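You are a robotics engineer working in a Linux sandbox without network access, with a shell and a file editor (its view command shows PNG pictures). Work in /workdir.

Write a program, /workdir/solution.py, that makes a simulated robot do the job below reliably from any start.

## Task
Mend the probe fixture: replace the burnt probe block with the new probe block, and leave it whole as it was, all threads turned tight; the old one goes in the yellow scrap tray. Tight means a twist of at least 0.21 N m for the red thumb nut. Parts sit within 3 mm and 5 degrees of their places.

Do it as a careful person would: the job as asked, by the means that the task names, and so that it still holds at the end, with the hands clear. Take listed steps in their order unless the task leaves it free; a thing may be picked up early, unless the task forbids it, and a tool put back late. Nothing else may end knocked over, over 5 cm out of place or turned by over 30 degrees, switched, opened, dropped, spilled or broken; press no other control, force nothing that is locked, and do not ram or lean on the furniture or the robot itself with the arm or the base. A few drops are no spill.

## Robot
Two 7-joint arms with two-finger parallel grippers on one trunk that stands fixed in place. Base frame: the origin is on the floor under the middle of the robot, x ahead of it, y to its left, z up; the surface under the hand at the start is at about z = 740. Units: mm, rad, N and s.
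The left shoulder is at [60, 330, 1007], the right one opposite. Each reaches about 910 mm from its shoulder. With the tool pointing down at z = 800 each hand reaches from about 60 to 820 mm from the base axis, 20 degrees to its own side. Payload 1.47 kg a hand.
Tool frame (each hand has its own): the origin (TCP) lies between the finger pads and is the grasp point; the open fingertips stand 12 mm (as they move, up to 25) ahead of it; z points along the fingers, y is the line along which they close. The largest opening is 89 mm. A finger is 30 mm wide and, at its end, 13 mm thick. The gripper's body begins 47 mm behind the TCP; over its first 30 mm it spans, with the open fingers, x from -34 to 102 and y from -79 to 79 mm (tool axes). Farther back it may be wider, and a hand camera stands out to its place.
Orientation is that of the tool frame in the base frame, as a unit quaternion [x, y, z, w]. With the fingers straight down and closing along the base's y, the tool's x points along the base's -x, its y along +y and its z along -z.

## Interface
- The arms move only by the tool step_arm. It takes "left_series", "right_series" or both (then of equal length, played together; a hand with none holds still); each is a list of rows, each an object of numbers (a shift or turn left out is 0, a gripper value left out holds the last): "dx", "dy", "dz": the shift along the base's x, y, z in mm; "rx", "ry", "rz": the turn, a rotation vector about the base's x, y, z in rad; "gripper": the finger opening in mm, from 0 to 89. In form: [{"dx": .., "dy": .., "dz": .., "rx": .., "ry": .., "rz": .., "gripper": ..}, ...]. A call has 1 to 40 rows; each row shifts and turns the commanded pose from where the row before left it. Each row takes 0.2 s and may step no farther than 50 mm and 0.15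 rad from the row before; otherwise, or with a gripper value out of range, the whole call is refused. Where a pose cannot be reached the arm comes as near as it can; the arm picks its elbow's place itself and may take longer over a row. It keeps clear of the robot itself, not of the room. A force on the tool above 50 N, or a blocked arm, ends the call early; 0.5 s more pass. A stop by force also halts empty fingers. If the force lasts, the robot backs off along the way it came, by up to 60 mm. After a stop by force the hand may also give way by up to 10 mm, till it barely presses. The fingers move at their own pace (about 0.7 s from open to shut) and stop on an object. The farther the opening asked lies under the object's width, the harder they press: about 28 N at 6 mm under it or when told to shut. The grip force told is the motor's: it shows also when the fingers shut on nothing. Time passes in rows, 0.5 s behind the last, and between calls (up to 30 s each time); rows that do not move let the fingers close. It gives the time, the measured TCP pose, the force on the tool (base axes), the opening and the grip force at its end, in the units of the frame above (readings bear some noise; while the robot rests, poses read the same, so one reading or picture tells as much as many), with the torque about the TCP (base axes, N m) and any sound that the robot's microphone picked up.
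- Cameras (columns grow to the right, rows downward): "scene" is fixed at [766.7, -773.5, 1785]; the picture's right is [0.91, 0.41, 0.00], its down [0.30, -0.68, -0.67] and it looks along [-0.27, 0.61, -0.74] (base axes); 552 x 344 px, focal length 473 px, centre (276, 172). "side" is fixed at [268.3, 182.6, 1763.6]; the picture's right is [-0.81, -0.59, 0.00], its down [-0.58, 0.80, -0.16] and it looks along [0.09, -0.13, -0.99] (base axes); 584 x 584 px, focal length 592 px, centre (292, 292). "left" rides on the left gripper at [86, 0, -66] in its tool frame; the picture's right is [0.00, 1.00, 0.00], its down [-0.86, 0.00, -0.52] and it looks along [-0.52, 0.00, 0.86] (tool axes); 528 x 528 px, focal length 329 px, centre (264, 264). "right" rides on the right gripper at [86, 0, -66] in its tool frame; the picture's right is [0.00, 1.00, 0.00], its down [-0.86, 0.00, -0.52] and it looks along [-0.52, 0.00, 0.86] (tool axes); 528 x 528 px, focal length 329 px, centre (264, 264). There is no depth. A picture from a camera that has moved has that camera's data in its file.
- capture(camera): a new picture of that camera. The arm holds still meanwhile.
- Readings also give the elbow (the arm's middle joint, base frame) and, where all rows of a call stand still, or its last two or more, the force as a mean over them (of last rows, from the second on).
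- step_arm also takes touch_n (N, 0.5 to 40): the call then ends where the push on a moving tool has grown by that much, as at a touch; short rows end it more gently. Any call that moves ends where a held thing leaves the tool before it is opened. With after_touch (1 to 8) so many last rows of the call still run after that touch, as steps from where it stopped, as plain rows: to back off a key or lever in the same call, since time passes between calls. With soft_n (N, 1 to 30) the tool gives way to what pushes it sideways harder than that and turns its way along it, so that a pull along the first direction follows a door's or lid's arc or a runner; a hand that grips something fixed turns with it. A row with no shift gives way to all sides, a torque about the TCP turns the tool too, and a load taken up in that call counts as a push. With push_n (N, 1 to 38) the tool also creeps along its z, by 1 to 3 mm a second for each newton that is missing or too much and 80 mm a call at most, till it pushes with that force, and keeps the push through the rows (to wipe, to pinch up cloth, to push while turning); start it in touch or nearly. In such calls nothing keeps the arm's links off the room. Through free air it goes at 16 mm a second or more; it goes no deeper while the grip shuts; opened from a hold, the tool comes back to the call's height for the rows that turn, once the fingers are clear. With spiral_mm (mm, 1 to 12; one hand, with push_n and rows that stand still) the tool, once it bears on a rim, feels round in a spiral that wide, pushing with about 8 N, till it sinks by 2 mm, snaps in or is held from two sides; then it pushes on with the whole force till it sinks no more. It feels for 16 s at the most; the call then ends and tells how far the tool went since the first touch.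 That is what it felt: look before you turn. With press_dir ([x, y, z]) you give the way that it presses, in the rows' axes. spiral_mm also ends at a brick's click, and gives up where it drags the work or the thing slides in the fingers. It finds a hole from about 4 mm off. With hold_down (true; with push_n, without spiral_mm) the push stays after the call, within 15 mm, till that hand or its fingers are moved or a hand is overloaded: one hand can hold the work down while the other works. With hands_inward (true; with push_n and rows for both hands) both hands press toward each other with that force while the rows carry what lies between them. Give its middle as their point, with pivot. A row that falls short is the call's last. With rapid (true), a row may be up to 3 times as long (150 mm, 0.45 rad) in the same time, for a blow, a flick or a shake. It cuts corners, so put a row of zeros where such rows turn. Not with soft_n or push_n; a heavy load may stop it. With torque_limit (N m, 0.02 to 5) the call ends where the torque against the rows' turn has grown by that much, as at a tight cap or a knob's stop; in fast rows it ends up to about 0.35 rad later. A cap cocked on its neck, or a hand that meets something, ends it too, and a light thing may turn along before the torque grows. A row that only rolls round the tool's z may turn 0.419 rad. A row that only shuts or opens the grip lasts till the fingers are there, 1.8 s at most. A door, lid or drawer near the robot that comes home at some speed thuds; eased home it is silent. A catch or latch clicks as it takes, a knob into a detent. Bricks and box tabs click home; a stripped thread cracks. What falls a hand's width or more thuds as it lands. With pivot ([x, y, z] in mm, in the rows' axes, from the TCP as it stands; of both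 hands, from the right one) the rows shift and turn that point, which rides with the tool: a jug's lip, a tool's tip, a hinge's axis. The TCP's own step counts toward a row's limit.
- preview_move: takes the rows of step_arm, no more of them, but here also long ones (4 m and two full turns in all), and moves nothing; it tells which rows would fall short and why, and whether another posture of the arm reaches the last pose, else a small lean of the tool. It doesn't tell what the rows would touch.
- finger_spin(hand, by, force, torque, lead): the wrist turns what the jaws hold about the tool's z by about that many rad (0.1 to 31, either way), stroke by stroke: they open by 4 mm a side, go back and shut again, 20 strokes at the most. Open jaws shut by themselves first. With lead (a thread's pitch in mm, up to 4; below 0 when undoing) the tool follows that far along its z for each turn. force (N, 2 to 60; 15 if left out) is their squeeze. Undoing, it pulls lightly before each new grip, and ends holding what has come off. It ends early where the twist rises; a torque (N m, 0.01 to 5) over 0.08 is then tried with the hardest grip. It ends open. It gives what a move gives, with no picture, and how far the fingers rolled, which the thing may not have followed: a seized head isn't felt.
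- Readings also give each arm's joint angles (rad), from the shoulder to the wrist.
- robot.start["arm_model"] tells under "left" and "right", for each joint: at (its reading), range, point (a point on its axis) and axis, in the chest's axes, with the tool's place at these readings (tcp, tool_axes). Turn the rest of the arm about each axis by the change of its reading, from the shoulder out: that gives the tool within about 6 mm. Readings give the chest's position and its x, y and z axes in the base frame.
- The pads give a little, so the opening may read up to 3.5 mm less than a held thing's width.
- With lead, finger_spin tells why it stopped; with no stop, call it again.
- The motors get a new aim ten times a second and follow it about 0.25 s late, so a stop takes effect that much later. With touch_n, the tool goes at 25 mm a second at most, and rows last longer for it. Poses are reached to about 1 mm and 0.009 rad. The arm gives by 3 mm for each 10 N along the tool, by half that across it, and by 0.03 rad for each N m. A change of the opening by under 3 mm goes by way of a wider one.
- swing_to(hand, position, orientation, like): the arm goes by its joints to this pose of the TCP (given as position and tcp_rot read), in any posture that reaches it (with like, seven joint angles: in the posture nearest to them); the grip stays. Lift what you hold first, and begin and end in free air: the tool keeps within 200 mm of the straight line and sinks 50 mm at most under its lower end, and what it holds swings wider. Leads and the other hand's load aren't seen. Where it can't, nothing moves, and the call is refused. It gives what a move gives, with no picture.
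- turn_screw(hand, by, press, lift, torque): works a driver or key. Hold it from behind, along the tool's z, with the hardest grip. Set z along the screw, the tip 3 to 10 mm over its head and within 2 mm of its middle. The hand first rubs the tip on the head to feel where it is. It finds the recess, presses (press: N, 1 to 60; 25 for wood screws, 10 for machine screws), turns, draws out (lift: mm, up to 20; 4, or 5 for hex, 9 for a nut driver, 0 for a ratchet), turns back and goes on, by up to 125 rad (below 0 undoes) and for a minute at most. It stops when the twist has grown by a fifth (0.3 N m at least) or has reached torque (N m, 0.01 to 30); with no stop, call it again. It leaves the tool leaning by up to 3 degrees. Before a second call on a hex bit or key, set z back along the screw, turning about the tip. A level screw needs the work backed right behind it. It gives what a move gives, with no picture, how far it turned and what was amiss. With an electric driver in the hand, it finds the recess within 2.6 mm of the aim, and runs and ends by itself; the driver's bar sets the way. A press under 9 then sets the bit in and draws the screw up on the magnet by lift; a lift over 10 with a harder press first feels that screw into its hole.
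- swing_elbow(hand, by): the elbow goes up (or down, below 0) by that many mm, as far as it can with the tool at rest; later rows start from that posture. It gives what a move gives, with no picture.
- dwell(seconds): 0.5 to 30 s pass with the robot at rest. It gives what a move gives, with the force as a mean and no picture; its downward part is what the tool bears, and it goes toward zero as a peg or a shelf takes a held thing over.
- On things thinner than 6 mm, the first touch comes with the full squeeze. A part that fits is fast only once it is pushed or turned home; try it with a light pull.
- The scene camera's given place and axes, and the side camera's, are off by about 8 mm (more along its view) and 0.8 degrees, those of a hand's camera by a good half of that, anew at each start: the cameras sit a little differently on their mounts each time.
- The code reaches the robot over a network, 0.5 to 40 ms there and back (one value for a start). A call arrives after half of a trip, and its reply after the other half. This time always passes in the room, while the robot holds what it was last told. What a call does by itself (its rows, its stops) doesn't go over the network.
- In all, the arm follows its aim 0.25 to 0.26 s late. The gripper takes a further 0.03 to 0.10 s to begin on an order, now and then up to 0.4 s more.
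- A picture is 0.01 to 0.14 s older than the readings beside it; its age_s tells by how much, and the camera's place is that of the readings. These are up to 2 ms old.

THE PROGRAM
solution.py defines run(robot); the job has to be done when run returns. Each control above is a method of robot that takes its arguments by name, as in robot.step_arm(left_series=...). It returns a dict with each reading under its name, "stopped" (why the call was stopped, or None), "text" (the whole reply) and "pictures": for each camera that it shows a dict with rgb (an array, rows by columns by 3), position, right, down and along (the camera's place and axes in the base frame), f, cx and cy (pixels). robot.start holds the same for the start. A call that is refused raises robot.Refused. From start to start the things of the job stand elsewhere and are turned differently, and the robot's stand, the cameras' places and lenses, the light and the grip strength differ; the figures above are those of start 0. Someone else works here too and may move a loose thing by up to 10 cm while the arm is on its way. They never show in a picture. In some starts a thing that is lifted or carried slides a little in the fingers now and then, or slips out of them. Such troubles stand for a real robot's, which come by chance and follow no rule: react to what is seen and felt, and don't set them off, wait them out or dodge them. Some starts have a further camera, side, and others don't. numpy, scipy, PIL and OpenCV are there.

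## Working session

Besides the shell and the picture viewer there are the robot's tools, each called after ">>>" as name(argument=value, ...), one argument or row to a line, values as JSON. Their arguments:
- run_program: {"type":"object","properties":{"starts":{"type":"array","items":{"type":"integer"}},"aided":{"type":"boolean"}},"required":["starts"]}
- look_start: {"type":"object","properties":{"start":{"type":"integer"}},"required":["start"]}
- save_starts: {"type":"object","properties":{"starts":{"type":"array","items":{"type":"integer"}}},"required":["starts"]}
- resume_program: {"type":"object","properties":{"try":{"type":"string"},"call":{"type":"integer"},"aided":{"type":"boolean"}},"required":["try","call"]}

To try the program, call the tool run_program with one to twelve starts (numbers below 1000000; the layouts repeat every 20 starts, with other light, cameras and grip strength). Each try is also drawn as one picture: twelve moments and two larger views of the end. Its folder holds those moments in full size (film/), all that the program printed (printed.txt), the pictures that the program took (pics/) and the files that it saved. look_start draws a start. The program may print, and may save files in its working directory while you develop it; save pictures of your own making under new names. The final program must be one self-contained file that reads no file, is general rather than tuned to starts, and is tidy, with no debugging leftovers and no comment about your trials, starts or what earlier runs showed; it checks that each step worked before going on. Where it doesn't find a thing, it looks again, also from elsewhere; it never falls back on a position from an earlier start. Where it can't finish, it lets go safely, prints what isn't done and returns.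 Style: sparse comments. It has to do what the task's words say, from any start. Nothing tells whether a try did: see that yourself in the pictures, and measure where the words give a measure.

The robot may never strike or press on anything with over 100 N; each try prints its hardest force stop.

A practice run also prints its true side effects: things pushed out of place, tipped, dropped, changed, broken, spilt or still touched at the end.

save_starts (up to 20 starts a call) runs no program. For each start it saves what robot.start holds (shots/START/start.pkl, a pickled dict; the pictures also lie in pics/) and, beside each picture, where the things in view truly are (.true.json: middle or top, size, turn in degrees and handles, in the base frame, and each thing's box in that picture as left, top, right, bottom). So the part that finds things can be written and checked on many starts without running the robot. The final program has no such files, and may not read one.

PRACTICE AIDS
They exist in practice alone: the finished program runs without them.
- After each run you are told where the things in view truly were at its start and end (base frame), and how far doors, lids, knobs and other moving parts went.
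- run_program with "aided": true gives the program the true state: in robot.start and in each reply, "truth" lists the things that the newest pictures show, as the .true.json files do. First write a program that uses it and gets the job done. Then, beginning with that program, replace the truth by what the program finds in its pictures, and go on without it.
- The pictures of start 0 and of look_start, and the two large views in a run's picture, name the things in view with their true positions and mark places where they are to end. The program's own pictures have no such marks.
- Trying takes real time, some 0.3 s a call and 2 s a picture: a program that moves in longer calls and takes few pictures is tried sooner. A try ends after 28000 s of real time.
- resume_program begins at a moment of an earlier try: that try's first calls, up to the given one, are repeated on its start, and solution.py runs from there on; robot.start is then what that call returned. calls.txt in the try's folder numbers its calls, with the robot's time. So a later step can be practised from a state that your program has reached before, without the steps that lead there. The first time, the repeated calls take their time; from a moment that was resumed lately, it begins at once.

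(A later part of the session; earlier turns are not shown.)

View /workdir/runs/029_start126/film.png

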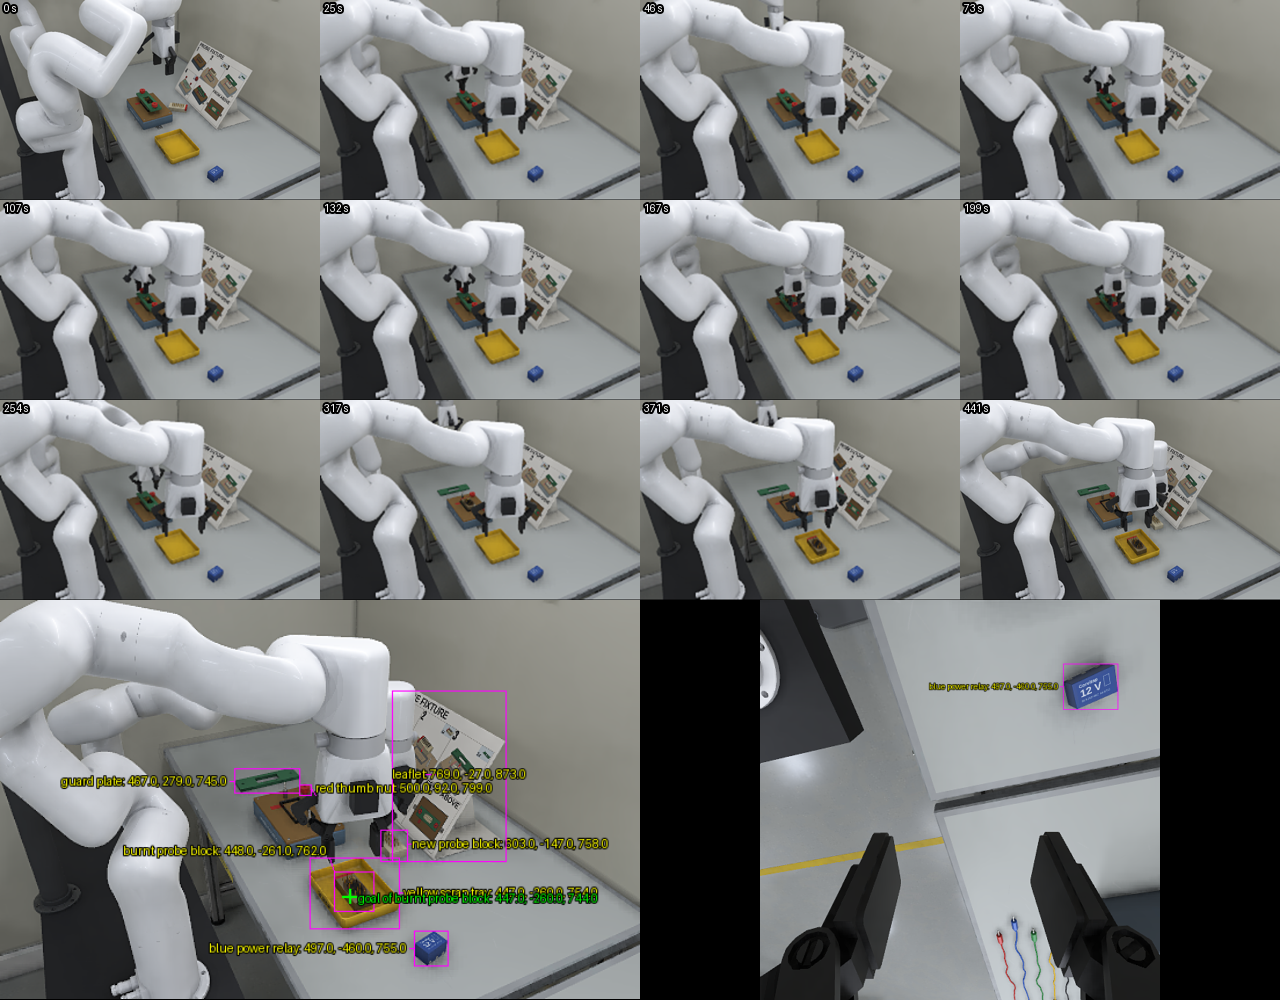

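```bash
cd /workdir && wc -l dev/*.py solution.py && cat dev/task.py
```

```text
     7 dev/build.py
    25 dev/draw.py
     6 dev/ed.py
    24 dev/rec.py
    14 dev/t_col.py
    53 dev/t_dims.py
     9 dev/t_hand.py
    35 dev/t_lens.py
    22 dev/t_local.py
    14 dev/t_old.py
    27 dev/t_start.py
     9 dev/t_tray.py
    13 dev/t_wall.py
    28 dev/tail.py
    23 dev/tail_109.py
    51 dev/tail_drop.py
    18 dev/tail_hook.py
    54 dev/tail_torque.py
   767 dev/task.py
   304 dev/vision.py
  1101 solution.py
  2604 total


# Moving

class Trouble(Exception):
    """A step did not work."""


class Arm:
    def __init__(self, robot, name, readings):
        self.robot, self.name, self.readings = robot, name, readings
        self.side = 1 if name == "right" else -1
        self.shoulder = np.add(robot.start["arm_model"][name]["point"][0], readings["chest position"])[:2]
        self.camera = Camera(robot.start["pictures"][name])
        self.first_view = View(robot.start["pictures"][name], self.camera)
        self.load = None
        self.sync()

    def read(self, what):
        return self.readings[f"{self.name}_{what}"]

    def call(self, control, **arguments):
        reply = getattr(self.robot, control)(**arguments)
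        self.readings.update(reply)
        return reply

    def look(self):
        self.call("dwell", seconds=0.5)
        return View(self.call("capture", camera=self.name)["pictures"][self.name], self.camera)

    @property
    def pose(self):
        pose = frame(self.read("position"))
        pose[:3, :3] = Rotation.from_quat(self.read("tcp_rot")).as_matrix() @ FLIP
        return pose

    def yaw_for(self, position, wrist):
        x, y = np.array(position[:2]) - self.shoulder
        return np.arctan2(y, x) - self.side * (wrist + PI)

    def wrist_for(self, pose):
        position, yaw, _ = split(pose)
        return wrap(self.side * (self.yaw_for(position, 0) - yaw))

    def upright(self, position, wrist):
        return frame(position, self.yaw_for(position, wrist))

    def unwound(self, pose, wrist=0.0):
        """Position, lean and the yaw that keeps the wrist within half a turn of this angle."""
        position, _, lean = split(pose)
        return np.r_[position, self.yaw_for(position, wrist + wrap(self.wrist_for(pose) - wrist)), lean]

    @staticmethod
    def wound(state):
        return frame(state[:3], state[3], state[4:])

    @property
    def aim(self):
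        return self.wound(self.state)

    def sync(self):
        self.state = self.unwound(self.pose, self.read("joint angles")[6])

    def move(self, *targets, step=40.0, rest=0, **options):
        """Go through poses and finger openings. True if a touch or torque limit ended it."""
        rows, state = [], self.state
        for target in targets:
            if np.isscalar(target):
                rows.append({"gripper": float(target)})
                continue
            change = self.unwound(target) - state
            rolls = norm(change[:3]) + 1000 * (norm(change[4:]) + norm(state[4:])) < 1e-3
            turns = (abs(change[3]) + norm(change[4:])) / (0.4 if rolls else 0.14)
            count = int(np.ceil(max(norm(change[:3]) / step, turns) - 1e-6))
            for _ in range(count):
                before, state = self.wound(state), state + change / count
                after = self.wound(state)
                turn = Rotation.from_matrix(after[:3, :3] @ before[:3, :3].T).as_rotvec()
                values = np.round(np.r_[change[:3] / count, turn], 6).tolist()
                rows.append(dict(zip(("dx", "dy", "dz", "rx", "ry", "rz"), values)))
        rows += [{"dx": 0.0}] * rest
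        for first in range(0, len(rows), 40):
            stopped = self.call("step_arm", **{self.name + "_series": rows[first:first + 40]}, **options)["stopped"]
            if stopped:
                self.sync()
                if "asked" in stopped or "spiral_mm" in options:
                    return True
                raise Trouble(stopped)
        self.state = state
        if "push_n" in options:
            self.sync()
        elif norm(self.pose[:3, 3] - state[:3]) > 10:
            self.sync()
            raise Trouble(f"the {self.name} hand fell short of its place")
        return False

    def settle(self, pose, **options):
        self.move(pose, **options)
        for _ in range(3):
            error = inv(pose) @ self.pose
            if np.abs(error[:3, 3]).max() < 0.4 and abs(error[1, 0]) < 0.005 and tilt(error) < 0.008:
                break
            self.state += 0.7 * (self.unwound(self.pose) - self.state)
            self.move(pose)

    def swing(self, pose):
        """Go through free air, ending with the elbow over the line from shoulder to hand, where it needs least room."""
        position, orientation = pose[:3, 3], Rotation.from_matrix(pose[:3, :3] @ FLIP).as_quat()
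        posture = np.array([self.side * self.yaw_for(position, -PI), 0, 0, 2, 0, 1.3, self.wrist_for(pose)])
        try:
            stopped = self.call("swing_to", hand=self.name, position=position.tolist(),
                                orientation=orientation.tolist(), like=posture.tolist())["stopped"]
        except self.robot.Refused:
            print("swing refused")  # DBG
            return self.move(pose)
        self.sync()
        if stopped:
            raise Trouble(stopped)


# The job

class Part:
    def __init__(self, name, shape, grasp_height=0.0, pose=None):
        self.name, self.shape, self.grasp_height, self.pose = name, shape, grasp_height, pose
        self.model = [(shape, frame())]
        self.solids = [shape, PINS] if shape is BLOCK else [shape]
        self.width = self.breadth = 2 * shape.half[1]
        self.held = None

    @property
    def open(self):
        return opening_for(self.width)

    @property
    def shut(self):
        return self.width - 8

    def off(self, goal):
        """Distance and angle from a pose; the turn of a round part does not count."""
        error = inv(goal) @ self.pose
        return norm(error[:3, 3]), max(tilt(error), 0 if self.shape.round else abs(split(error)[1]))


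LEVEL = [6, 6, 0.4, 0.004, 0.004, 0.15]
ANYHOW = [8, 8, 8, 0.3, 0.3, 0.3]
UNMOVED = [0.3, 0.3, 0.3, 0.004, 0.004, 0.004]
SLID = [4, 0.3, 3, 0.004, 0.15, 0.004]
MOUNT = [4, 4, 6, 0.012, 0.012, 0.012]
TRIES = 8
REACH = 690
STROKE = 2.2
PITCH = 1.0
RISE = PITCH * STROKE / PI
THREAD = 6.4
TIGHT = (0.38, 0.33, 0.3, 0.28, 0.27, 0.26, 0.25, 0.25, 0.24, 0.24)


def fingertips(opening):
    return np.interp(opening, (0, 20, 44, 56, 70, 89), (24.4, 25.2, 23.8, 22.0, 18.6, 12.2))


def opening_for(width):
    return width + (16 if width > 30 else 11)


def hand_points(opening):
    tip, side = -fingertips(opening), opening / 2
    finger = [(x, side + y, tip + z) for x in (-15, -7, 0, 7, 15) for y, z in ((1, 0), (7, 0), (13, 0), (22, 25))]
    body = [(x, y, 47) for x, y in ((34, 0), (34, 45), (20, 79), (-20, 79), (-34, 45), (-70, 20), (-104, 20))]
    return np.vstack([np.array(finger + body), np.array(finger + body) * [1, -1, 1]])


class Job:
    def __init__(self, robot):
        readings = dict(robot.start)
        self.left, self.right = Arm(robot, "left", readings), Arm(robot, "right", readings)
        self.table, self.fixture = 740.0, None
        self.nuts = [Part("thumb nut", NUT, 30.0) for _ in NUT_SEATS]
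        self.plate = Part("guard plate", PLATE, 24.0)
        self.old, self.new = Part("burnt block", BLOCK, 35.5), Part("new block", BLOCK, 35.5)
        self.tray = Part("scrap tray", TRAY)
        self.parts = self.nuts + [self.plate, self.old, self.new]
        self.obstacles = []
        self.overviews = [self.left.first_view]

    def log(self, *words):  # DBG
        show = lambda w: ("[%.1f %.1f %.1f y%.1f t%.1f]" % (*w[:3, 3], np.degrees(split(w)[1]), np.degrees(tilt(w))) if np.shape(w) == (4, 4) else "%.2f" % w if isinstance(w, float) else w)  # DBG
        print("%.0f" % self.left.readings["time_s"], *map(show, words), file=open("log.txt", "a"))  # DBG
        if words[0] == "TROUBLE": print("%.0f" % self.left.readings["time_s"], str(words[1])[:70])  # DBG

    def steps(self):
        left, persist = self.left, self.persist
        return [("find the fixture", self.find_fixture),
                ("find the new block", lambda: self.find(left, self.new, apply(self.fixture, (190, -30, 0)))),
                ("take off the first nut", lambda: persist(left, self.nuts[0], self.take_nut_off)),
                ("take off the second nut", lambda: persist(left, self.nuts[1], self.take_nut_off)),
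                ("take off the guard plate", lambda: persist(left, self.plate, self.lay_aside)),
                ("put the burnt block in the scrap tray", self.scrap_old_block),
                ("fit the new block", lambda: persist(left, self.new, self.bring, self.fixture, 8)),
                ("refit the guard plate", lambda: persist(left, self.plate, self.bring, self.fixture @ PLATE_SEAT, 22)),
                ("screw the first nut tight", lambda: persist(left, self.nuts[0], self.put_nut_on)),
                ("screw the second nut tight", lambda: persist(left, self.nuts[1], self.put_nut_on))]

    def persist(self, arm, part, action, *arguments):
        """Do something with a part, and look for the part anew whenever it gets away."""
        for attempt in range(TRIES):
            try:
                if attempt:
                    self.recover(arm, part)
                return action(arm, part, *arguments)
            except Trouble:
                self.log("TROUBLE", __import__("sys").exc_info()[1])  # DBG
                if attempt == TRIES - 1:
                    raise

    def recover(self, arm, part):
        if self.still_holds(arm):
            arm.move(raised(arm.aim, 4), step=2)
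        else:
            arm.move(max(part.open, arm.read("opening")))
            arm.move(raised(arm.aim, 30), step=10)
            self.find(arm, part)

    # What is known of the bench

    def ground(self, points, skip=None, margin=0.0):
        """The height of the highest known thing under each point."""
        solids = [(shape, self.fixture @ seat) for shape, seat in FIXED] + self.obstacles
        solids += [(shape, part.pose) for part in self.parts if part is not skip and part.pose is not None
                   for shape in part.solids]
        if self.tray.pose is not None:
            solids += [(shape, self.tray.pose @ seat) for shape, seat in TRAY_WALLS]
        height = np.full(points.shape[:-1], self.table)
        for shape, pose in solids:
            top = apply(pose, shape.vertices)[:, 2].max()
            height = np.where(shape.covers(pose, points, margin), np.maximum(height, top), height)
        return height

    def seen_free(self, points):
        """Points in front of bare table in one of the overviews."""
        free = np.zeros(points.shape[:-1], bool)
        for view in self.overviews:
            pixels = view.project(points)
            free |= view.shows(pixels) & (pick(view.bare_table(), pixels) > 0)
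        return free

    def hand_cost(self, arm, hand, part, width=None):
        points = apply(hand, hand_points(opening_for(width or part.width)))
        clash, near = (max(0.0, (self.ground(points, part, margin) + 1 - points[:, 2]).max()) for margin in (1.5, 6))
        high = (points[:, 2] > hand[2, 3] + 30) & (self.ground(points, part) == self.table)
        unknown = (high & ~self.seen_free(points)).sum() if arm is self.left else 0
        wrist, far = abs(arm.wrist_for(hand)), max(0.0, norm(hand[:2, 3] - arm.shoulder) - REACH)
        return (5 * clash + min(near, 4) + 0.15 * unknown + far
                + 0.2 * wrist + 3 * max(0.0, wrist - 2.2) + 100 * max(0.0, wrist - 2.65))

    # Finding things

    def travel(self, arm, pose, opening=None):
        """Move the hand over everything on the bench."""
        up, over = (raised(end, max(0.0, self.table + 145 - end[2, 3])) for end in (arm.aim, pose))
        arm.move(up, *([] if opening is None else [opening]))
        arm.swing(over)
        if over[2, 3] > pose[2, 3]:
            arm.move(pose)

    def park(self, arm):
        middle = -100 if self.fixture is None else self.fixture[1, 3]
        place = (330, min(middle - 400, -460)) if arm is self.right else (490, middle + 350)
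        self.travel(arm, arm.upright((*place, self.table + 300), -1.8))

    def look_around(self, arm, place):
        other = (self.left if arm is self.right else self.right).pose[1, 3]
        y = min(place[1], other - 310) if arm is self.right else np.clip(place[1], other + 310, other + 780)
        offset = np.array([place[0], y]) - arm.shoulder
        position = np.r_[arm.shoulder + offset * np.clip(norm(offset), 420, 590) / norm(offset), self.table + 305]
        wrists = np.array([-2.1, 0.0, 2.1]) * (1 if arm.wrist_for(arm.aim) < 0 else -1)
        views = []
        for wrist in wrists:
            self.travel(arm, arm.upright(position, wrist), None if arm.load or views else 89)
            views.append(arm.look())
            if arm.load:
                views[-1].hide(arm.load.solids, arm.pose @ arm.load.held)
        if arm is self.left and not arm.load:
            self.overviews = self.overviews[:4] + views
        return views

    def find_fixture(self):
        arm = self.left
        self.park(self.right)
        views = [arm.first_view, self.right.first_view]
        for place in ((450, 0), (520, 200), (420, -150), None):
            guesses = search(ASSEMBLY, views, grid((500, 0, self.table + FIXTURE_HEIGHT), 400, 8), 2)
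            fits = [fit(ASSEMBLY, guess, views, [10, 10, 15, 0.001, 0.001, 0.1], 15) for guess in guesses]
            pose, support = best(fits)
            self.log("coarse", pose, support)  # DBG
            if support > 0.33 and self.calibrate(pose):
                return
            if place:
                views = self.look_around(arm, place)
        raise Trouble("the fixture was not seen")

    def survey(self, arm, pose):
        views = []
        for wrist, (x, y) in ((-2.2, (0, 55)), (-0.9, (-40, -50)), (0.6, (10, -55)), (2.1, (-40, 50))):
            self.travel(arm, arm.upright(pose[:3, 3] + [0, 0, 150], wrist) @ frame((x, -arm.side * y, 0)))
            views.append(arm.look())
        return views

    def calibrate(self, pose):
        """Measure the fixture and the left camera's mount together, from all sides and by a touch."""
        arm = self.left
        self.table = pose[2, 3] - FIXTURE_HEIGHT
        views = self.survey(arm, pose)
        arm.camera.mount = np.zeros(6)
        for reach in (15, 6):
            pose, support = fit(ASSEMBLY, pose, views, [10, 10, 10, 1e-4, 1e-4, 0.1], reach, MOUNT)
        pose = toward_red(pose, RED_MARK, views)
        self.log("calibrated", pose, support, np.round(arm.camera.mount * [1, 1, 1, 100, 100, 100], 1))  # DBG
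        if pose is None or support < 0.6:
            return False
        head = apply(pose @ NUT_SEATS[0], (0, 0, NUT.height + fingertips(0)))
        above = arm.upright(head + [0, 0, 22], STROKE)
< truncated lines 347-478 >
..., step=15)
            raise Trouble(f"the fingers did not get round the {part.name}")
        arm.move(part.shut, rest=1)
        self.note_hold(arm, part)

    def note_hold(self, arm, part):
        if abs(arm.read("opening") - part.width + 1) > 3.5:
            raise Trouble(f"the fingers did not close on the {part.name}")
        (x, y, z), yaw, lean = split(inv(arm.pose) @ part.pose)
        y = np.copysign(part.breadth - part.width, y) / 2
        yaw = 0 if part.shape.round else PI * np.round(yaw / PI)
        part.held, arm.load = frame((x, y, z), yaw, lean * [0, 1, 0]), part
        part.pose = arm.pose @ part.held
        self.log("  holds", part.name, part.held, arm.read("opening"), arm.read("gripper_force"))  # DBG

    def still_holds(self, arm):
        """Keep the load's pose up to date; a load that is gone is dropped from the books."""
        part = arm.load
        if part:
            part.pose = arm.pose @ part.held
            if arm.read("opening") < part.width - 5.5:
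                arm.load = None
        return arm.load is not None

    def check_hold(self, arm, part):
        if not self.still_holds(arm):
            raise Trouble(f"the {part.name} slipped")

    def measure_hold(self, arm, part):
        view = arm.look()
        pose, support = self.match(part, arm.pose @ part.held, view, UNMOVED, 1.5)
        self.log("  in hand", inv(arm.pose) @ pose, support, arm.read("opening"), arm.read("gripper_force"))  # DBG
        for change in ([0, 0, 0, 0, 0, 0], [0, 0, -4, 0, 0.2, 0], [0, 0, -4, 0, -0.2, 0]):
            if support < 0.75:
                slid, better = self.match(part, nudged(arm.pose @ part.held, change), view, SLID, 8)
                self.log("  slid?", inv(arm.pose) @ slid, better)  # DBG
                if better > support + 0.1:
                    pose, support = slid, better
        if support > 0.4:
            part.held = inv(arm.pose) @ pose
        view.hide(part.solids, arm.pose @ part.held)
        return view

    def route(self, part, goal):
        """Poses that lead a part on or off the fixture lengthwise, on the side away from the loose nuts."""
        leaves, arrives = (SLAB.covers(self.fixture, pose[:3, 3]) for pose in (part.pose, goal))
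        if part.shape.round or leaves == arrives:
            return []
        inner, outer = (inv(self.fixture) @ pose for pose in ((part.pose, goal) if leaves else (goal, part.pose)))
        gate = np.copysign(175, outer[0, 3])
        points = [(inner[0, 3], 52), (gate, 52)] + [(gate, outer[1, 3])] * int(abs(outer[0, 3]) < 175)
        if part is self.plate:
            points = [(inner[0, 3] + gate / 5, inner[1, 3] + 12)]
        poses = [self.fixture @ frame((x, y, 0), PI * np.round(split(inner)[1] / PI)) for x, y in points]
        return poses if leaves else poses[::-1]

    def carry(self, arm, part, goal, height):
        """Lift the load and take it to this height over its goal, just clear of what lies between."""
        path = [arm.state]
        for pose in self.route(part, goal) + [goal]:
            start, end = path[-1], arm.unwound(raised(self.hand_for(arm, part, pose), height))
            way = end - start
            stride = 40 if norm(way[:2]) < 40 else 11
            count = int(max(norm(way[:2]) / stride, abs(way[3]) / 0.12, norm(way[4:]) / 0.1)) + 1
            path += [start + way * i / count for i in range(1, count + 1)]
        path, index = np.array(path), np.arange(len(path))
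        for state in path:
            points = apply(arm.wound(state), np.vstack([apply(part.held, part.shape.base), hand_points(part.width)]))
            state[2] += (np.maximum(self.ground(points, part, 8), self.table + 30) + 9 - points[:, 2]).max()
        path[[0, -1], 2] = np.maximum(path[[0, -1], 2], (arm.state[2], end[2]))
        path[:, 2] = (path[:, 2] - 10 * np.abs(index - index[:, None])).max(1)
        if arm.move(arm.wound(path[0]), step=5, touch_n=15):
            raise Trouble(f"the {part.name} is stuck")
        for first in range(1, len(path), 12):
            self.check_hold(arm, part)
            if first > 1 and abs(arm.read("joint angles")[2]) > 0.7:
                arm.move(raised(arm.aim, 25))
                arm.swing(arm.aim)
            arm.move(*map(arm.wound, path[first:first + 12]), step=45)
        self.check_hold(arm, part)

    def hand_for(self, arm, part, goal):
        if not part.shape.round:
            return goal @ inv(part.held)
        hands = [goal @ frame(yaw=turn) @ inv(part.held) for turn in np.arange(12) * PI / 6]
        return min(hands, key=lambda hand: self.hand_cost(arm, hand, part)
                   + 0.5 * abs(arm.wrist_for(hand) - arm.wrist_for(arm.aim)))

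    def put(self, arm, part, goal, entry):
        """Lower the load to its goal and let go. entry: how far it must slide into or onto something."""
        self.carry(arm, part, goal, entry + 9)
        view = self.measure_hold(arm, part)
        if part is self.old:
            self.check_tray(arm, view)
        hand = self.hand_for(arm, part, goal)
        if arm.aim[2, 3] > hand[2, 3] + entry + 20:
            if arm.move(raised(hand, entry + 8), step=4, touch_n=6):
                if goal[2, 3] < self.table + 2:
                    self.obstacles.append((PINS, goal))
                raise Trouble(f"something is in the way of the {part.name}")
        if entry:
            arm.settle(raised(hand, entry + 4), step=8)
        else:
            arm.move(raised(hand, 4), step=8)
        arm.move(raised(arm.aim, -entry - 9), step=1.5, touch_n=4)

        def gap():
            self.check_hold(arm, part)
            self.log("  gap", float(part.pose[2, 3] - goal[2, 3]), np.round(arm.pose[:2, 3] - hand[:2, 3], 1), arm.read("ft_force"))  # DBG
            return part.pose[2, 3] - goal[2, 3]

        if entry and gap() > 3:
            arm.move(rest=7, push_n=7, soft_n=1.5)
        if entry and gap() > 3:
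            arm.move(rest=2, push_n=8, spiral_mm=3.5)
            self.log("  spiral", self.left.readings["text"].split("\n")[-1:])  # DBG
        if gap() > (3 if entry else 9):
            raise Trouble(f"the {part.name} did not go down into its place")
        self.let_go(arm, part.open)
        part.pose = goal

    def let_go(self, arm, opening):
        arm.load = None
        arm.move(opening)
        arm.move(raised(arm.aim, 22), step=8)
        arm.move(raised(arm.aim, 30))

    def bring(self, arm, part, goal, entry=0):
        if not arm.load:
            self.take(arm, part, goal)
        if entry and part.width == RIM:
            self.lay_aside(arm, part)
            self.take(arm, part, goal)
        self.put(arm, part, goal, entry)
        seen = self.track(part, arm.look(), [3, 3, 1.5, 0.02, 0.02, 0.05])
        distance, angle = part.off(goal)
        if not seen or distance > (3 if entry else 8) or angle > (0.07 if entry else 0.2):
            raise Trouble(f"the {part.name} is not in its place")
        part.pose = frame((*part.pose[:2, 3], goal[2, 3]), split(part.pose)[1])

    def lay_aside(self, arm, part):
        self.bring(arm, part, self.free_spot(arm, part))

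    def free_spot(self, arm, part):
        """Bare table near the fixture, well away from the edge and from other things."""
        spots = grid(apply(self.fixture, (280, 0, -FIXTURE_HEIGHT)), 140, 20)
        reach = norm(spots[:, :2] - arm.shoulder, axis=1)
        spots = spots[(reach > 360) & (reach < 620)]
        options = []
        for turn in (0, PI / 2, -PI / 2):
            pose = frame(yaw=split(self.fixture)[1] + turn)
            cost = norm(spots - self.fixture[:3, 3], axis=1) + 30 * abs(turn)
            for margin, weight in ((-10, 5000), (25, 5000), (45, 2000), (70, 500), (100, 250)):
                points = spots[:, None] + apply(pose, part.shape.ring(margin, 0, 48))
                cost += weight * (~self.seen_free(points) | (self.ground(points, part, 5) > self.table)).mean(1)
            pose = frame(spots[cost.argmin()]) @ pose
            strain = self.hand_cost(arm, raised(pose @ inv(part.held), 150), part) if arm.load else 0
            options.append((cost.min() + 50 * strain, pose))
        _, pose = min(options, key=lambda option: option[0])
        self.log("spot", pose, float(_))  # DBG
        return pose

    # The nuts

    def seat_of(self, nut):
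        return self.fixture @ NUT_SEATS[self.nuts.index(nut)]

    def on_stud(self, arm, nut):
        return not arm.load and nut.off(self.seat_of(nut))[0] < THREAD + 3

    def nut_hand(self, arm, nut, height, wrist):
        return arm.upright(apply(self.seat_of(nut), (0, 0, nut.grasp_height + height)), wrist)

    def reach_round(self, arm, nut, wrist):
        """Lower the open fingers round a nut on its stud; gives its height over the plate."""
        height = np.clip(nut.pose[2, 3] - self.seat_of(nut)[2, 3], 0, THREAD)
        self.travel(arm, self.nut_hand(arm, nut, height + 22, wrist), nut.open)
        arm.settle(self.nut_hand(arm, nut, height + 19, wrist))
        if arm.move(self.nut_hand(arm, nut, height, wrist), step=4, touch_n=6):
            raise Trouble("the fingers did not get round a nut")
        return height

    def regrip(self, arm, nut, height, wrist):
        arm.move(nut.open, *(self.nut_hand(arm, nut, height, turn) for turn in (arm.wrist_for(arm.aim), wrist)))

    def pulls_free(self, arm):
        height = arm.pose[2, 3]
        arm.move(raised(arm.aim, 3.5), rest=2)
        self.log("  pull", arm.read("ft_force")[2], arm.pose[2, 3] - height, arm.read("opening"))  # DBG
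        return arm.read("ft_force")[2] > -3 and arm.pose[2, 3] > height + 1.5

    def hold_nut(self, arm, nut):
        nut.pose = raised(arm.pose, -nut.grasp_height)
        self.note_hold(arm, nut)
        self.measure_hold(arm, nut)

    def take_nut_off(self, arm, nut):
        if self.on_stud(arm, nut):
            self.unscrew(arm, nut)
        self.bring(arm, nut, self.seat_of(nut) @ frame((0, -52, -32)))

    def unscrew(self, arm, nut):
        height = self.reach_round(arm, nut, -STROKE)
        for _ in range(20):
            arm.move(nut.shut, self.nut_hand(arm, nut, height, STROKE))
            if self.pulls_free(arm):
                return self.hold_nut(arm, nut)
            height = min(height + RISE, THREAD)
            self.regrip(arm, nut, height, -STROKE)
        raise Trouble("a nut would not come off")

    def put_nut_on(self, arm, nut):
        seat = self.seat_of(nut)
        if not self.on_stud(arm, nut):
            self.bring(arm, nut, raised(seat, THREAD), 6)
        self.screw_down(arm, nut)
        self.tighten(arm, nut)
        arm.move(raised(arm.aim, 25), step=8)
        self.travel(arm, self.nut_hand(arm, nut, 40, -0.8), 60)
        nut.pose = seat
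        if not self.track(nut, arm.look(), [0.3, 0.3, 4, 0.004, 0.004, 0.01]) or nut.off(seat)[0] > 1.6:
            raise Trouble("a nut is not down on the plate")

    def screw_down(self, arm, nut):
        height = self.reach_round(arm, nut, STROKE)
        for _ in range(4):
            arm.move(nut.shut)
            arm.move(self.nut_hand(arm, nut, height, -STROKE), push_n=5)
            if not self.pulls_free(arm):
                break
            arm.move(raised(arm.aim, -3.5))
            self.regrip(arm, nut, height, STROKE)
        else:
            arm.move(nut.shut)
            self.hold_nut(arm, nut)
            raise Trouble("a nut would not take the thread")
        arm.move(raised(arm.aim, -3.5))
        for _ in range(14):
            height = max(height - RISE, 0.0)
            self.regrip(arm, nut, height, STROKE)
            arm.move(nut.shut)
            if arm.move(self.nut_hand(arm, nut, height, -STROKE), torque_limit=0.12):
                self.log("  torque stop at stroke", _ + 1, height)  # DBG
                return

    def tighten(self, arm, nut):
        """Turn until the twist has twice reached what was asked, asking less where the fingers slip."""
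        reached = 0
        for torque in TIGHT:
            self.regrip(arm, nut, 0.8, 1.0)
            reply = arm.call("finger_spin", hand=arm.name, by=2.0, force=25, lead=PITCH, torque=torque)
            arm.sync()
            reached += "rose to the torque" in reply["text"]
            self.log("  spin", torque, reached, arm.read("opening"), reply["text"].split("1.0]]")[-1].replace("\n", "|")[:200])  # DBG
            if reached == 2:
                return arm.move(nut.open)
        raise Trouble("a nut would not turn tight")

    # The burnt block

    def scrap_old_block(self):
        arm = self.right
        self.park(self.left)
        views = self.survey(arm, self.fixture) + [arm.first_view]
        for reach in (15, 5):
            _, support = fit(ASSEMBLY[:1], self.fixture, views, [1, 1, 0.3, 1e-4, 1e-4, 0.002], reach, MOUNT)
        self.log("right camera", _, support, np.round(arm.camera.mount * [1, 1, 1, 100, 100, 100], 1))  # DBG
        beside = apply(self.fixture, (-260, 0, 0))
        if not self.recognise(self.tray, views, beside, 200):
            self.find(arm, self.tray, beside)
        self.persist(arm, self.old, self.put_in_tray)
        self.park(arm)

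    def check_tray(self, arm, view):
        known = self.tray.pose
        if not self.track(self.tray, view):
            self.find(arm, self.tray)
        if self.tray.off(known)[0] > 10:
            raise Trouble("the tray has moved")

    def put_in_tray(self, arm, part):
        corners = apply(inv(self.tray.pose) @ part.pose, part.shape.vertices)
        if not arm.load and (np.abs(corners[:, :2]) < TRAY.half).all() and tilt(part.pose) < 0.15:
            return
        pose = frame((*self.tray.pose[:2, 3], self.table + 4), split(self.tray.pose)[1])
        self.bring(arm, part, pose if pose[:2, 0] @ part.pose[:2, 0] > 0 else pose @ frame(yaw=PI))

    def withdraw(self, arm):
        """Set down whatever the fingers still hold and take the hand out of the way."""
        if arm.read("gripper_force") > 5 and arm.read("opening") > RIM - 4:
            arm.move(raised(arm.aim, self.table + 20 - arm.aim[2, 3]), step=2, touch_n=4)
            self.let_go(arm, min(arm.read("opening") + 14, 89))
        self.park(arm)


def run(robot):
    job = Job(robot)
    steps = job.steps()
    for done, (name, step) in enumerate(steps):
        try:
            job.log("==", name, "elbows", job.left.read("elbow")[2], job.right.read("elbow")[2])  # DBG
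            step()
        except (Trouble, robot.Refused) as trouble:
            print(f"Could not {name}: {trouble}.")
            print("Not done: " + "; ".join(name for name, _ in steps[done:]) + ".")
            break
    else:
        print("The new block is fitted, both nuts are tight and the burnt block is in the scrap tray.")
    for arm in (job.right, job.left):
        try:
            job.withdraw(arm)
        except (Trouble, robot.Refused) as trouble:
            print(f"The {arm.name} hand could not withdraw: {trouble}.")
```

```bash
cd /workdir && cat dev/vision.py
```

```text
"""Mend the probe fixture: swap the burnt probe block for the new one."""
from itertools import product

import cv2
import numpy as np
from scipy.spatial.transform import Rotation

PI = np.pi
FLIP = np.diag([-1.0, 1.0, -1.0])  # tool axes to hand axes, whose z is up when the fingers point down
inv = np.linalg.inv
norm = np.linalg.norm


# Geometry: poses are 4 x 4 matrices in the base frame.

def frame(position=(0, 0, 0), yaw=0.0, lean=(0, 0, 0)):
    pose = np.eye(4)
    c, s = np.cos(yaw), np.sin(yaw)
    pose[:3, :3] = cv2.Rodrigues(np.array(lean, float))[0] @ [[c, -s, 0], [s, c, 0], [0, 0, 1]]
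    pose[:3, 3] = position
    return pose


def split(pose):
    """Position, yaw and lean, as frame takes them."""
    axis = np.array([-pose[1, 2], pose[0, 2], 0.0])
    lean = axis * tilt(pose) / max(norm(axis), 1e-9)
    level = frame(lean=-lean) @ pose
    return pose[:3, 3].copy(), np.arctan2(level[1, 0], level[0, 0]), lean


def tilt(pose):
    return np.arctan2(norm(pose[:2, 2]), pose[2, 2])


def nudged(pose, change):
    return pose @ frame(change[:3], lean=change[3:6])


def raised(pose, height):
    return frame((0, 0, height)) @ pose


def apply(pose, points):
    return np.asarray(points, float) @ pose[:3, :3].T + pose[:3, 3]


def wrap(angle):
    return (angle + PI) % (2 * PI) - PI


class Shape:
    """A convex solid of one colour, standing on its origin, with rounded corners and bevelled edges."""

    def __init__(self, colour, length, width, height, corner=0.0, bevel=0.0, foot=None):
        self.colour, self.half, self.height = colour, np.array([length, width]) / 2, height
        self.round = corner * 2 >= length
        rise, inset = foot or (bevel, bevel)
        levels = {(0.0, inset), (rise, 0.0), (height - bevel, 0.0), (height, bevel)}
        arc = np.linspace(0, PI / 2, 8 if self.round else 3)
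        vertices = []
        for z, cut in levels:
            radius = max(corner - cut, 0.0)
            quarter = self.half - cut - radius + radius * np.c_[np.cos(arc), np.sin(arc)]
            vertices += [(x * i, y * j, z) for x, y in quarter for i in (-1, 1) for j in (-1, 1)]
        self.vertices = np.unique(np.round(vertices, 3), axis=0)
        xs, ys = (np.linspace(-half, half, int(half / 6) + 2) for half in self.half)
        self.base = np.array([(x, y, 0) for x in xs for y in ys]) * (0.75 if self.round else 1)

    def ring(self, margin=0.0, z=0.0, count=24):
        angle = np.arange(count) * 2 * PI / count
        unit = np.c_[np.cos(angle), np.sin(angle)]
        if not self.round:
            unit /= np.abs(unit).max(1, keepdims=True)
        return np.c_[unit * (self.half + margin), np.full(count, z)]

    def covers(self, pose, points, margin=0.0):
        """Which points lie over or under the solid."""
        hull = cv2.convexHull(apply(pose, self.vertices)[:, :2].astype(np.float32))[:, 0]
        along = np.roll(hull, -1, 0) - hull
        normal = np.c_[along[:, 1], -along[:, 0]] / (norm(along, axis=1)[:, None] + 1e-9)
        return (points[..., :2] @ normal.T - (hull * normal).sum(1)).max(-1) <= margin


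SLAB = Shape("brown", 216, 146, 5, bevel=0.4)
PLATE = Shape("green", 176, 56, 10)
NUT = Shape("red", 27.7, 27.7, 19.1, corner=13.85, foot=(7.6, 6))
BLOCK = Shape("beige", 90, 44, 22, corner=1.0, bevel=0.7)
TRAY = Shape("yellow", 156, 126, 30, corner=7, bevel=2, foot=(3, 3))
PINS = Shape(None, 62, 26, 36)
RIM = 13
# The foot of a block may be hidden by its pocket, or shaded up to the lower edge of the red band.
IN_POCKET, IN_SHADE = ([(Shape("beige", 90, 44, 22 - z, corner=1.0, bevel=0.7), frame((0, 0, z)))] for z in (7, 12))
TRAY_WALLS = [(Shape(None, 160, 130, 4), frame())]
TRAY_WALLS += [(Shape(None, 8, 130, 28), frame((x, 0, 0))) for x in (-76, 76)]
TRAY_WALLS += [(Shape(None, 160, 8, 28), frame((0, y, 0))) for y in (-61, 61)]

# The fixture's frame lies in the middle of its top, with x toward the red mark.
FIXTURE_HEIGHT = 50
SLAB_SEAT = frame((0, 0, -SLAB.height))
PLATE_SEAT = frame((0, 0, 22))
NUT_SEATS = [frame((72, 0, 32)), frame((-72, 0, 32))]
ASSEMBLY = [(SLAB, SLAB_SEAT), (PLATE, PLATE_SEAT)] + [(NUT, seat) for seat in NUT_SEATS]
FIXED = [(Shape(None, 226, 156, FIXTURE_HEIGHT), frame((0, 0, -FIXTURE_HEIGHT))),
         (Shape(None, 280, 30, 10), frame((0, 0, -FIXTURE_HEIGHT))), (Shape(None, 100, 52, 8), frame())]
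FIXED += [(Shape(None, 8, 8, 44), frame((x, 0, 0))) for x in (-72, 72)]
RED_MARK = [(x, y, 0) for x in (38, 44) for y in (36, 42, 48)]
RED_STRIPE = [(41, y, 22) for y in range(-16, 17, 4)]


# Seeing

class Camera:
    def __init__(self, picture):
        rgb = picture["rgb"][::3, ::3].reshape(-1, 3).astype(np.float32)
        high, low = rgb.max(1), rgb.min(1)
        grey = np.median(rgb[(high > 60) & (high - low < 0.25 * high)], 0)
        self.balance = grey.mean() / grey
        self.mount = np.zeros(6)


class View:
    def __init__(self, picture, camera):
        self.camera, self.f = camera, picture["f"]
        self.centre = np.array([picture["cx"], picture["cy"]]) - 0.5
        self.nominal = frame(picture["position"])
        u, _, v = np.linalg.svd(np.c_[picture["right"], picture["down"], picture["along"]])
        self.nominal[:3, :3] = u @ v
        self.rgb = (picture["rgb"] * camera.balance / 255).astype(np.float32)
        self.size = np.array(self.rgb.shape[1::-1])
        smooth = cv2.GaussianBlur(self.rgb, (0, 0), 0.7)
        hue, sat, val = cv2.split(cv2.cvtColor(smooth, cv2.COLOR_RGB2HSV))
        warm = smooth[..., 0] > 1.21 * smooth[..., 1]
        grey = (sat < 0.1) & (val > 0.22)
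        self.level = np.median(val[grey]) if grey.sum() > 2000 else 0.6
        self.sat, self.val = sat, val
        dark = (val < 0.5 * self.level) & (sat * val < 0.06 * self.level) | (val < 0.22 * self.level)
        dark[:int(0.52 * self.size[1])] = False
        self.fingers = cv2.dilate(cv2.morphologyEx(dark.astype(np.uint8), cv2.MORPH_OPEN, np.ones((5, 5))),
                                  np.ones((3, 3))).astype(np.float32)
        red = ((hue < 14) | (hue > 335)) & (sat > 0.22)
        masks = {"red": red,
                 "green": (hue > 70) & (hue < 180) & (sat > 0.14),
                 "brown": (hue > 16) & (hue < 38) & (sat > 0.3),
                 "yellow": (hue > 34) & (hue < 58) & (sat > 0.55),
                 "beige": (hue > 20) & (hue < 62) & (sat > 0.11) & (sat < 0.46) & ~warm
                 & (sat * val > 0.05 * self.level) | red}
        self.masks = {name: (mask & ~dark & (val > 0.15 * self.level)).astype(np.float32)
                      for name, mask in masks.items()}

    @property
    def pose(self):
        return nudged(self.nominal, self.camera.mount)

    def project(self, points, pose=None):
        pose = self.pose if pose is None else pose
        local = (points - pose[:3, 3]) @ pose[:3, :3]
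        return local[..., :2] / np.maximum(local[..., 2:], 1.0) * self.f + self.centre

    def shows(self, pixels, border=2):
        inside = ((pixels > border) & (pixels < self.size - 1 - border)).all(-1)
        return inside & (pick(self.fingers, pixels) == 0)

    def votes(self, colour, points):
        """1 where a point has the colour, -1 where it has not, 0 where it is out of sight."""
        pixels = self.project(points)
        return (2 * pick(self.masks[colour], pixels) - 1) * self.shows(pixels)

    def edges(self, shape, pose, reach):
        """Look for the shape's outline within reach (mm) of where it would be at this pose."""
        corners = self.project(apply(pose, shape.vertices))
        hull = cv2.convexHull(corners.astype(np.float32), returnPoints=False).ravel()
        a, b = hull, np.roll(hull, -1)
        along = corners[b] - corners[a]
        length = norm(along, axis=1)
        ends = np.cumsum(np.minimum(length, 600))
        station = np.arange(0.5, 120) * ends[-1] / 120
        side = np.searchsorted(ends, station)
        share = (1 - (ends[side] - station) / np.minimum(length[side], 600))[:, None]
        points = shape.vertices[a[side]] * (1 - share) + shape.vertices[b[side]] * share
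        normal = np.c_[along[side, 1], -along[side, 0]] / length[side, None]
        pixels = self.project(apply(pose, points))
        distance = norm(pose[:3, 3] - self.pose[:3, 3])
        span = int(np.clip(reach * self.f / distance, 3, 45))
        steps = np.arange(-span - 3, span + 3.01, 0.5)
        k = np.arange(6, len(steps) - 6)

        def either_side(image):
            total = np.cumsum(sample(image, pixels, normal, np.r_[steps[0], steps]), 1)
            return (total[:, k - 1] - total[:, k - 6]) / 5, (total[:, k + 7] - total[:, k + 2]) / 5

        within, beyond = either_side(self.masks[shape.colour])
        contrast = norm(np.subtract(*either_side(self.rgb)), axis=2) / self.level
        score = within * (0.4 * (1 - beyond) + 0.6 * contrast / (contrast + 0.08))
        best = (score - 0.15 * np.abs(steps[k]) / span).argmax(1)
        found = pixels + steps[k][best, None] * normal
        strip = sample(self.rgb, found, normal, np.arange(-3, 3.01, 0.25))
        inner, outer = strip[:, :3].mean(1, keepdims=True), strip[:, -3:].mean(1, keepdims=True)
        blend = ((strip - outer) * (inner - outer)).sum(2) / (((inner - outer) ** 2).sum(2) + 1e-9)
        found += (np.clip(blend, 0, 1).sum(1, keepdims=True) * 0.25 - 3.125) * normal
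        good = (score.max(1) > 0.36) & self.shows(found + 3 * normal) & self.shows(found)
        visible = self.shows(pixels + 3 * normal) & self.shows(pixels)
        weight = np.sqrt(min(1.0, ends[-1] / 120 / 4))
        return points[good], found[good], normal[good] * weight, weight, visible.sum()

    def hide(self, shapes, pose):
        corners = self.project(apply(pose, np.vstack([shape.vertices for shape in shapes])))
        cv2.fillConvexPoly(self.fingers, cv2.convexHull(corners.astype(np.int32)), 1.0)

    def bare_table(self):
        if "table" not in self.masks:
            light = np.log(cv2.GaussianBlur(self.val, (0, 0), 1.3) + 0.02)
            slope = np.hypot(*np.gradient(light))
            plain = ((self.sat < 0.11) & (self.val > 0.45 * self.level) & (slope < 0.022)).astype(np.uint8)
            plain = cv2.morphologyEx(plain, cv2.MORPH_OPEN, np.ones((9, 9)))
            _, labels = cv2.connectedComponents(plain, connectivity=4)
            areas = np.bincount(labels[:self.size[1] * 2 // 3].ravel(), minlength=2)
            table = (labels == 1 + areas[1:].argmax()).astype(np.uint8)
            self.masks["table"] = cv2.morphologyEx(table, cv2.MORPH_CLOSE, np.ones((11, 11))).astype(np.float32)
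        return self.masks["table"]


def pick(image, pixels):
    column, row = np.moveaxis(np.clip(pixels + 0.5, 0, np.array(image.shape[1::-1]) - 1).astype(int), -1, 0)
    return image[row, column]


def sample(image, pixels, normal, steps):
    where = (pixels[:, None] + steps[:, None] * normal[:, None]).astype(np.float32)
    return cv2.remap(image, where, None, cv2.INTER_LINEAR, borderMode=cv2.BORDER_REPLICATE)


def fit(model, pose, views, spread, reach=10.0, mount_spread=None):
    """Fit the outlines of a model, a list of (shape, seat), to the views.

    spread: how far the pose may be off, in its own axes. With mount_spread the camera is calibrated too.
    Returns the pose and the share of the visible outline that was found.
    """
    camera = views[0].camera
    mount = camera.mount.copy()
    scale = np.r_[spread, mount_spread] if mount_spread is not None else np.array(spread, float)
    x = np.zeros(len(scale))

    def misses(x, edges):
        change = x * scale
        placed = nudged(pose, change)
        eyes = {view: nudged(view.nominal, mount + change[6:]) if len(x) > 6 else view.pose for view in views}
        return np.concatenate([((view.project(apply(placed @ seat, points), eyes[view]) - found) * normal).sum(1)
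                               for view, seat, (points, found, normal, _, _) in edges])

    for width in (reach, 0.7 * reach, 0.4 * reach, 0.2 * reach, 1.0, 1.0):
        placed = nudged(pose, x * scale)
        edges = [(view, seat, view.edges(shape, placed @ seat, width)) for view in views for shape, seat in model]
        for _ in range(4):
            miss = misses(x, edges)
            if len(miss) < 10:
                return pose, 0.0
            slope = np.array([(misses(x + 1e-4 * unit, edges) - miss) / 1e-4 for unit in np.eye(len(x))]).T
            trust = 1 / (1 + (miss / max(0.5, 1.5 * np.median(np.abs(miss)) * (width > 1))) ** 2)
            x -= np.linalg.solve(slope.T * trust @ slope + np.eye(len(x)), slope.T * trust @ miss + x)
        if len(x) > 6:
            camera.mount = mount + (x * scale)[6:]
    weights = np.concatenate([np.full(len(e[0]), e[3]) for _, _, e in edges])
    hits = (np.abs(misses(x, edges)) < 1.3 * weights).sum()
    return nudged(pose, x * scale), hits / max(sum(e[4] for _, _, e in edges), 40 * len(edges))


def best(results):
    return max(results, key=lambda result: result[1], default=(None, 0.0))


def search(model, views, spots, count=4):
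    """The level poses at these spots that best match the model's colours."""
    shape, seat = model[0]
    probes = apply(seat, shape.ring(-0.35 * shape.half.min(), shape.height / 2, 8)) * [0.5, 0.5, 1]
    near = sum(np.maximum(view.votes(shape.colour, spots[:, None] + probes), 0).sum(1) for view in views)
    spots = spots[np.argsort(-near)[:min(1500, (near > 0).sum())]]
    if not len(spots):
        return []
    yaws = [0.0] if shape.round else np.arange(18) * PI / 18
    scores = np.zeros((len(spots), len(yaws)))
    for i, yaw in enumerate(yaws):
        for shape, seat in model:
            for sign, margin in ((1, -5), (-1, 4 + 0.35 * shape.height)):
                points = spots[:, None] + apply(frame(yaw=yaw) @ seat, shape.ring(margin, 0.6 * shape.height, 16))
                scores[:, i] += sign * sum(view.votes(shape.colour, points).mean(1) for view in views)
    poses = []
    while len(poses) < count and scores.max() > 0:
        spot, turn = np.unravel_index(scores.argmax(), scores.shape)
        poses.append(frame(spots[spot], yaws[turn]))
        scores[norm(spots[:, :2] - spots[spot, :2], axis=1) < 25] = 0
    return poses


def grid(centre, radius, step):
    steps = np.arange(-radius, radius + 1, step)
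    return np.array(centre, float)[:3] + np.array([(x, y, 0) for x in steps for y in steps])


def toward_red(pose, points, views):
    """The pose or its half turn, whichever has these points red; None if neither has."""
    options = [pose, pose @ frame(yaw=PI)]
    reds = [sum((view.votes("red", apply(option, points)) > 0).mean() for view in views) for option in options]
    return options[int(np.argmax(reds))] if abs(reds[0] - reds[1]) > 0.3 else None
```

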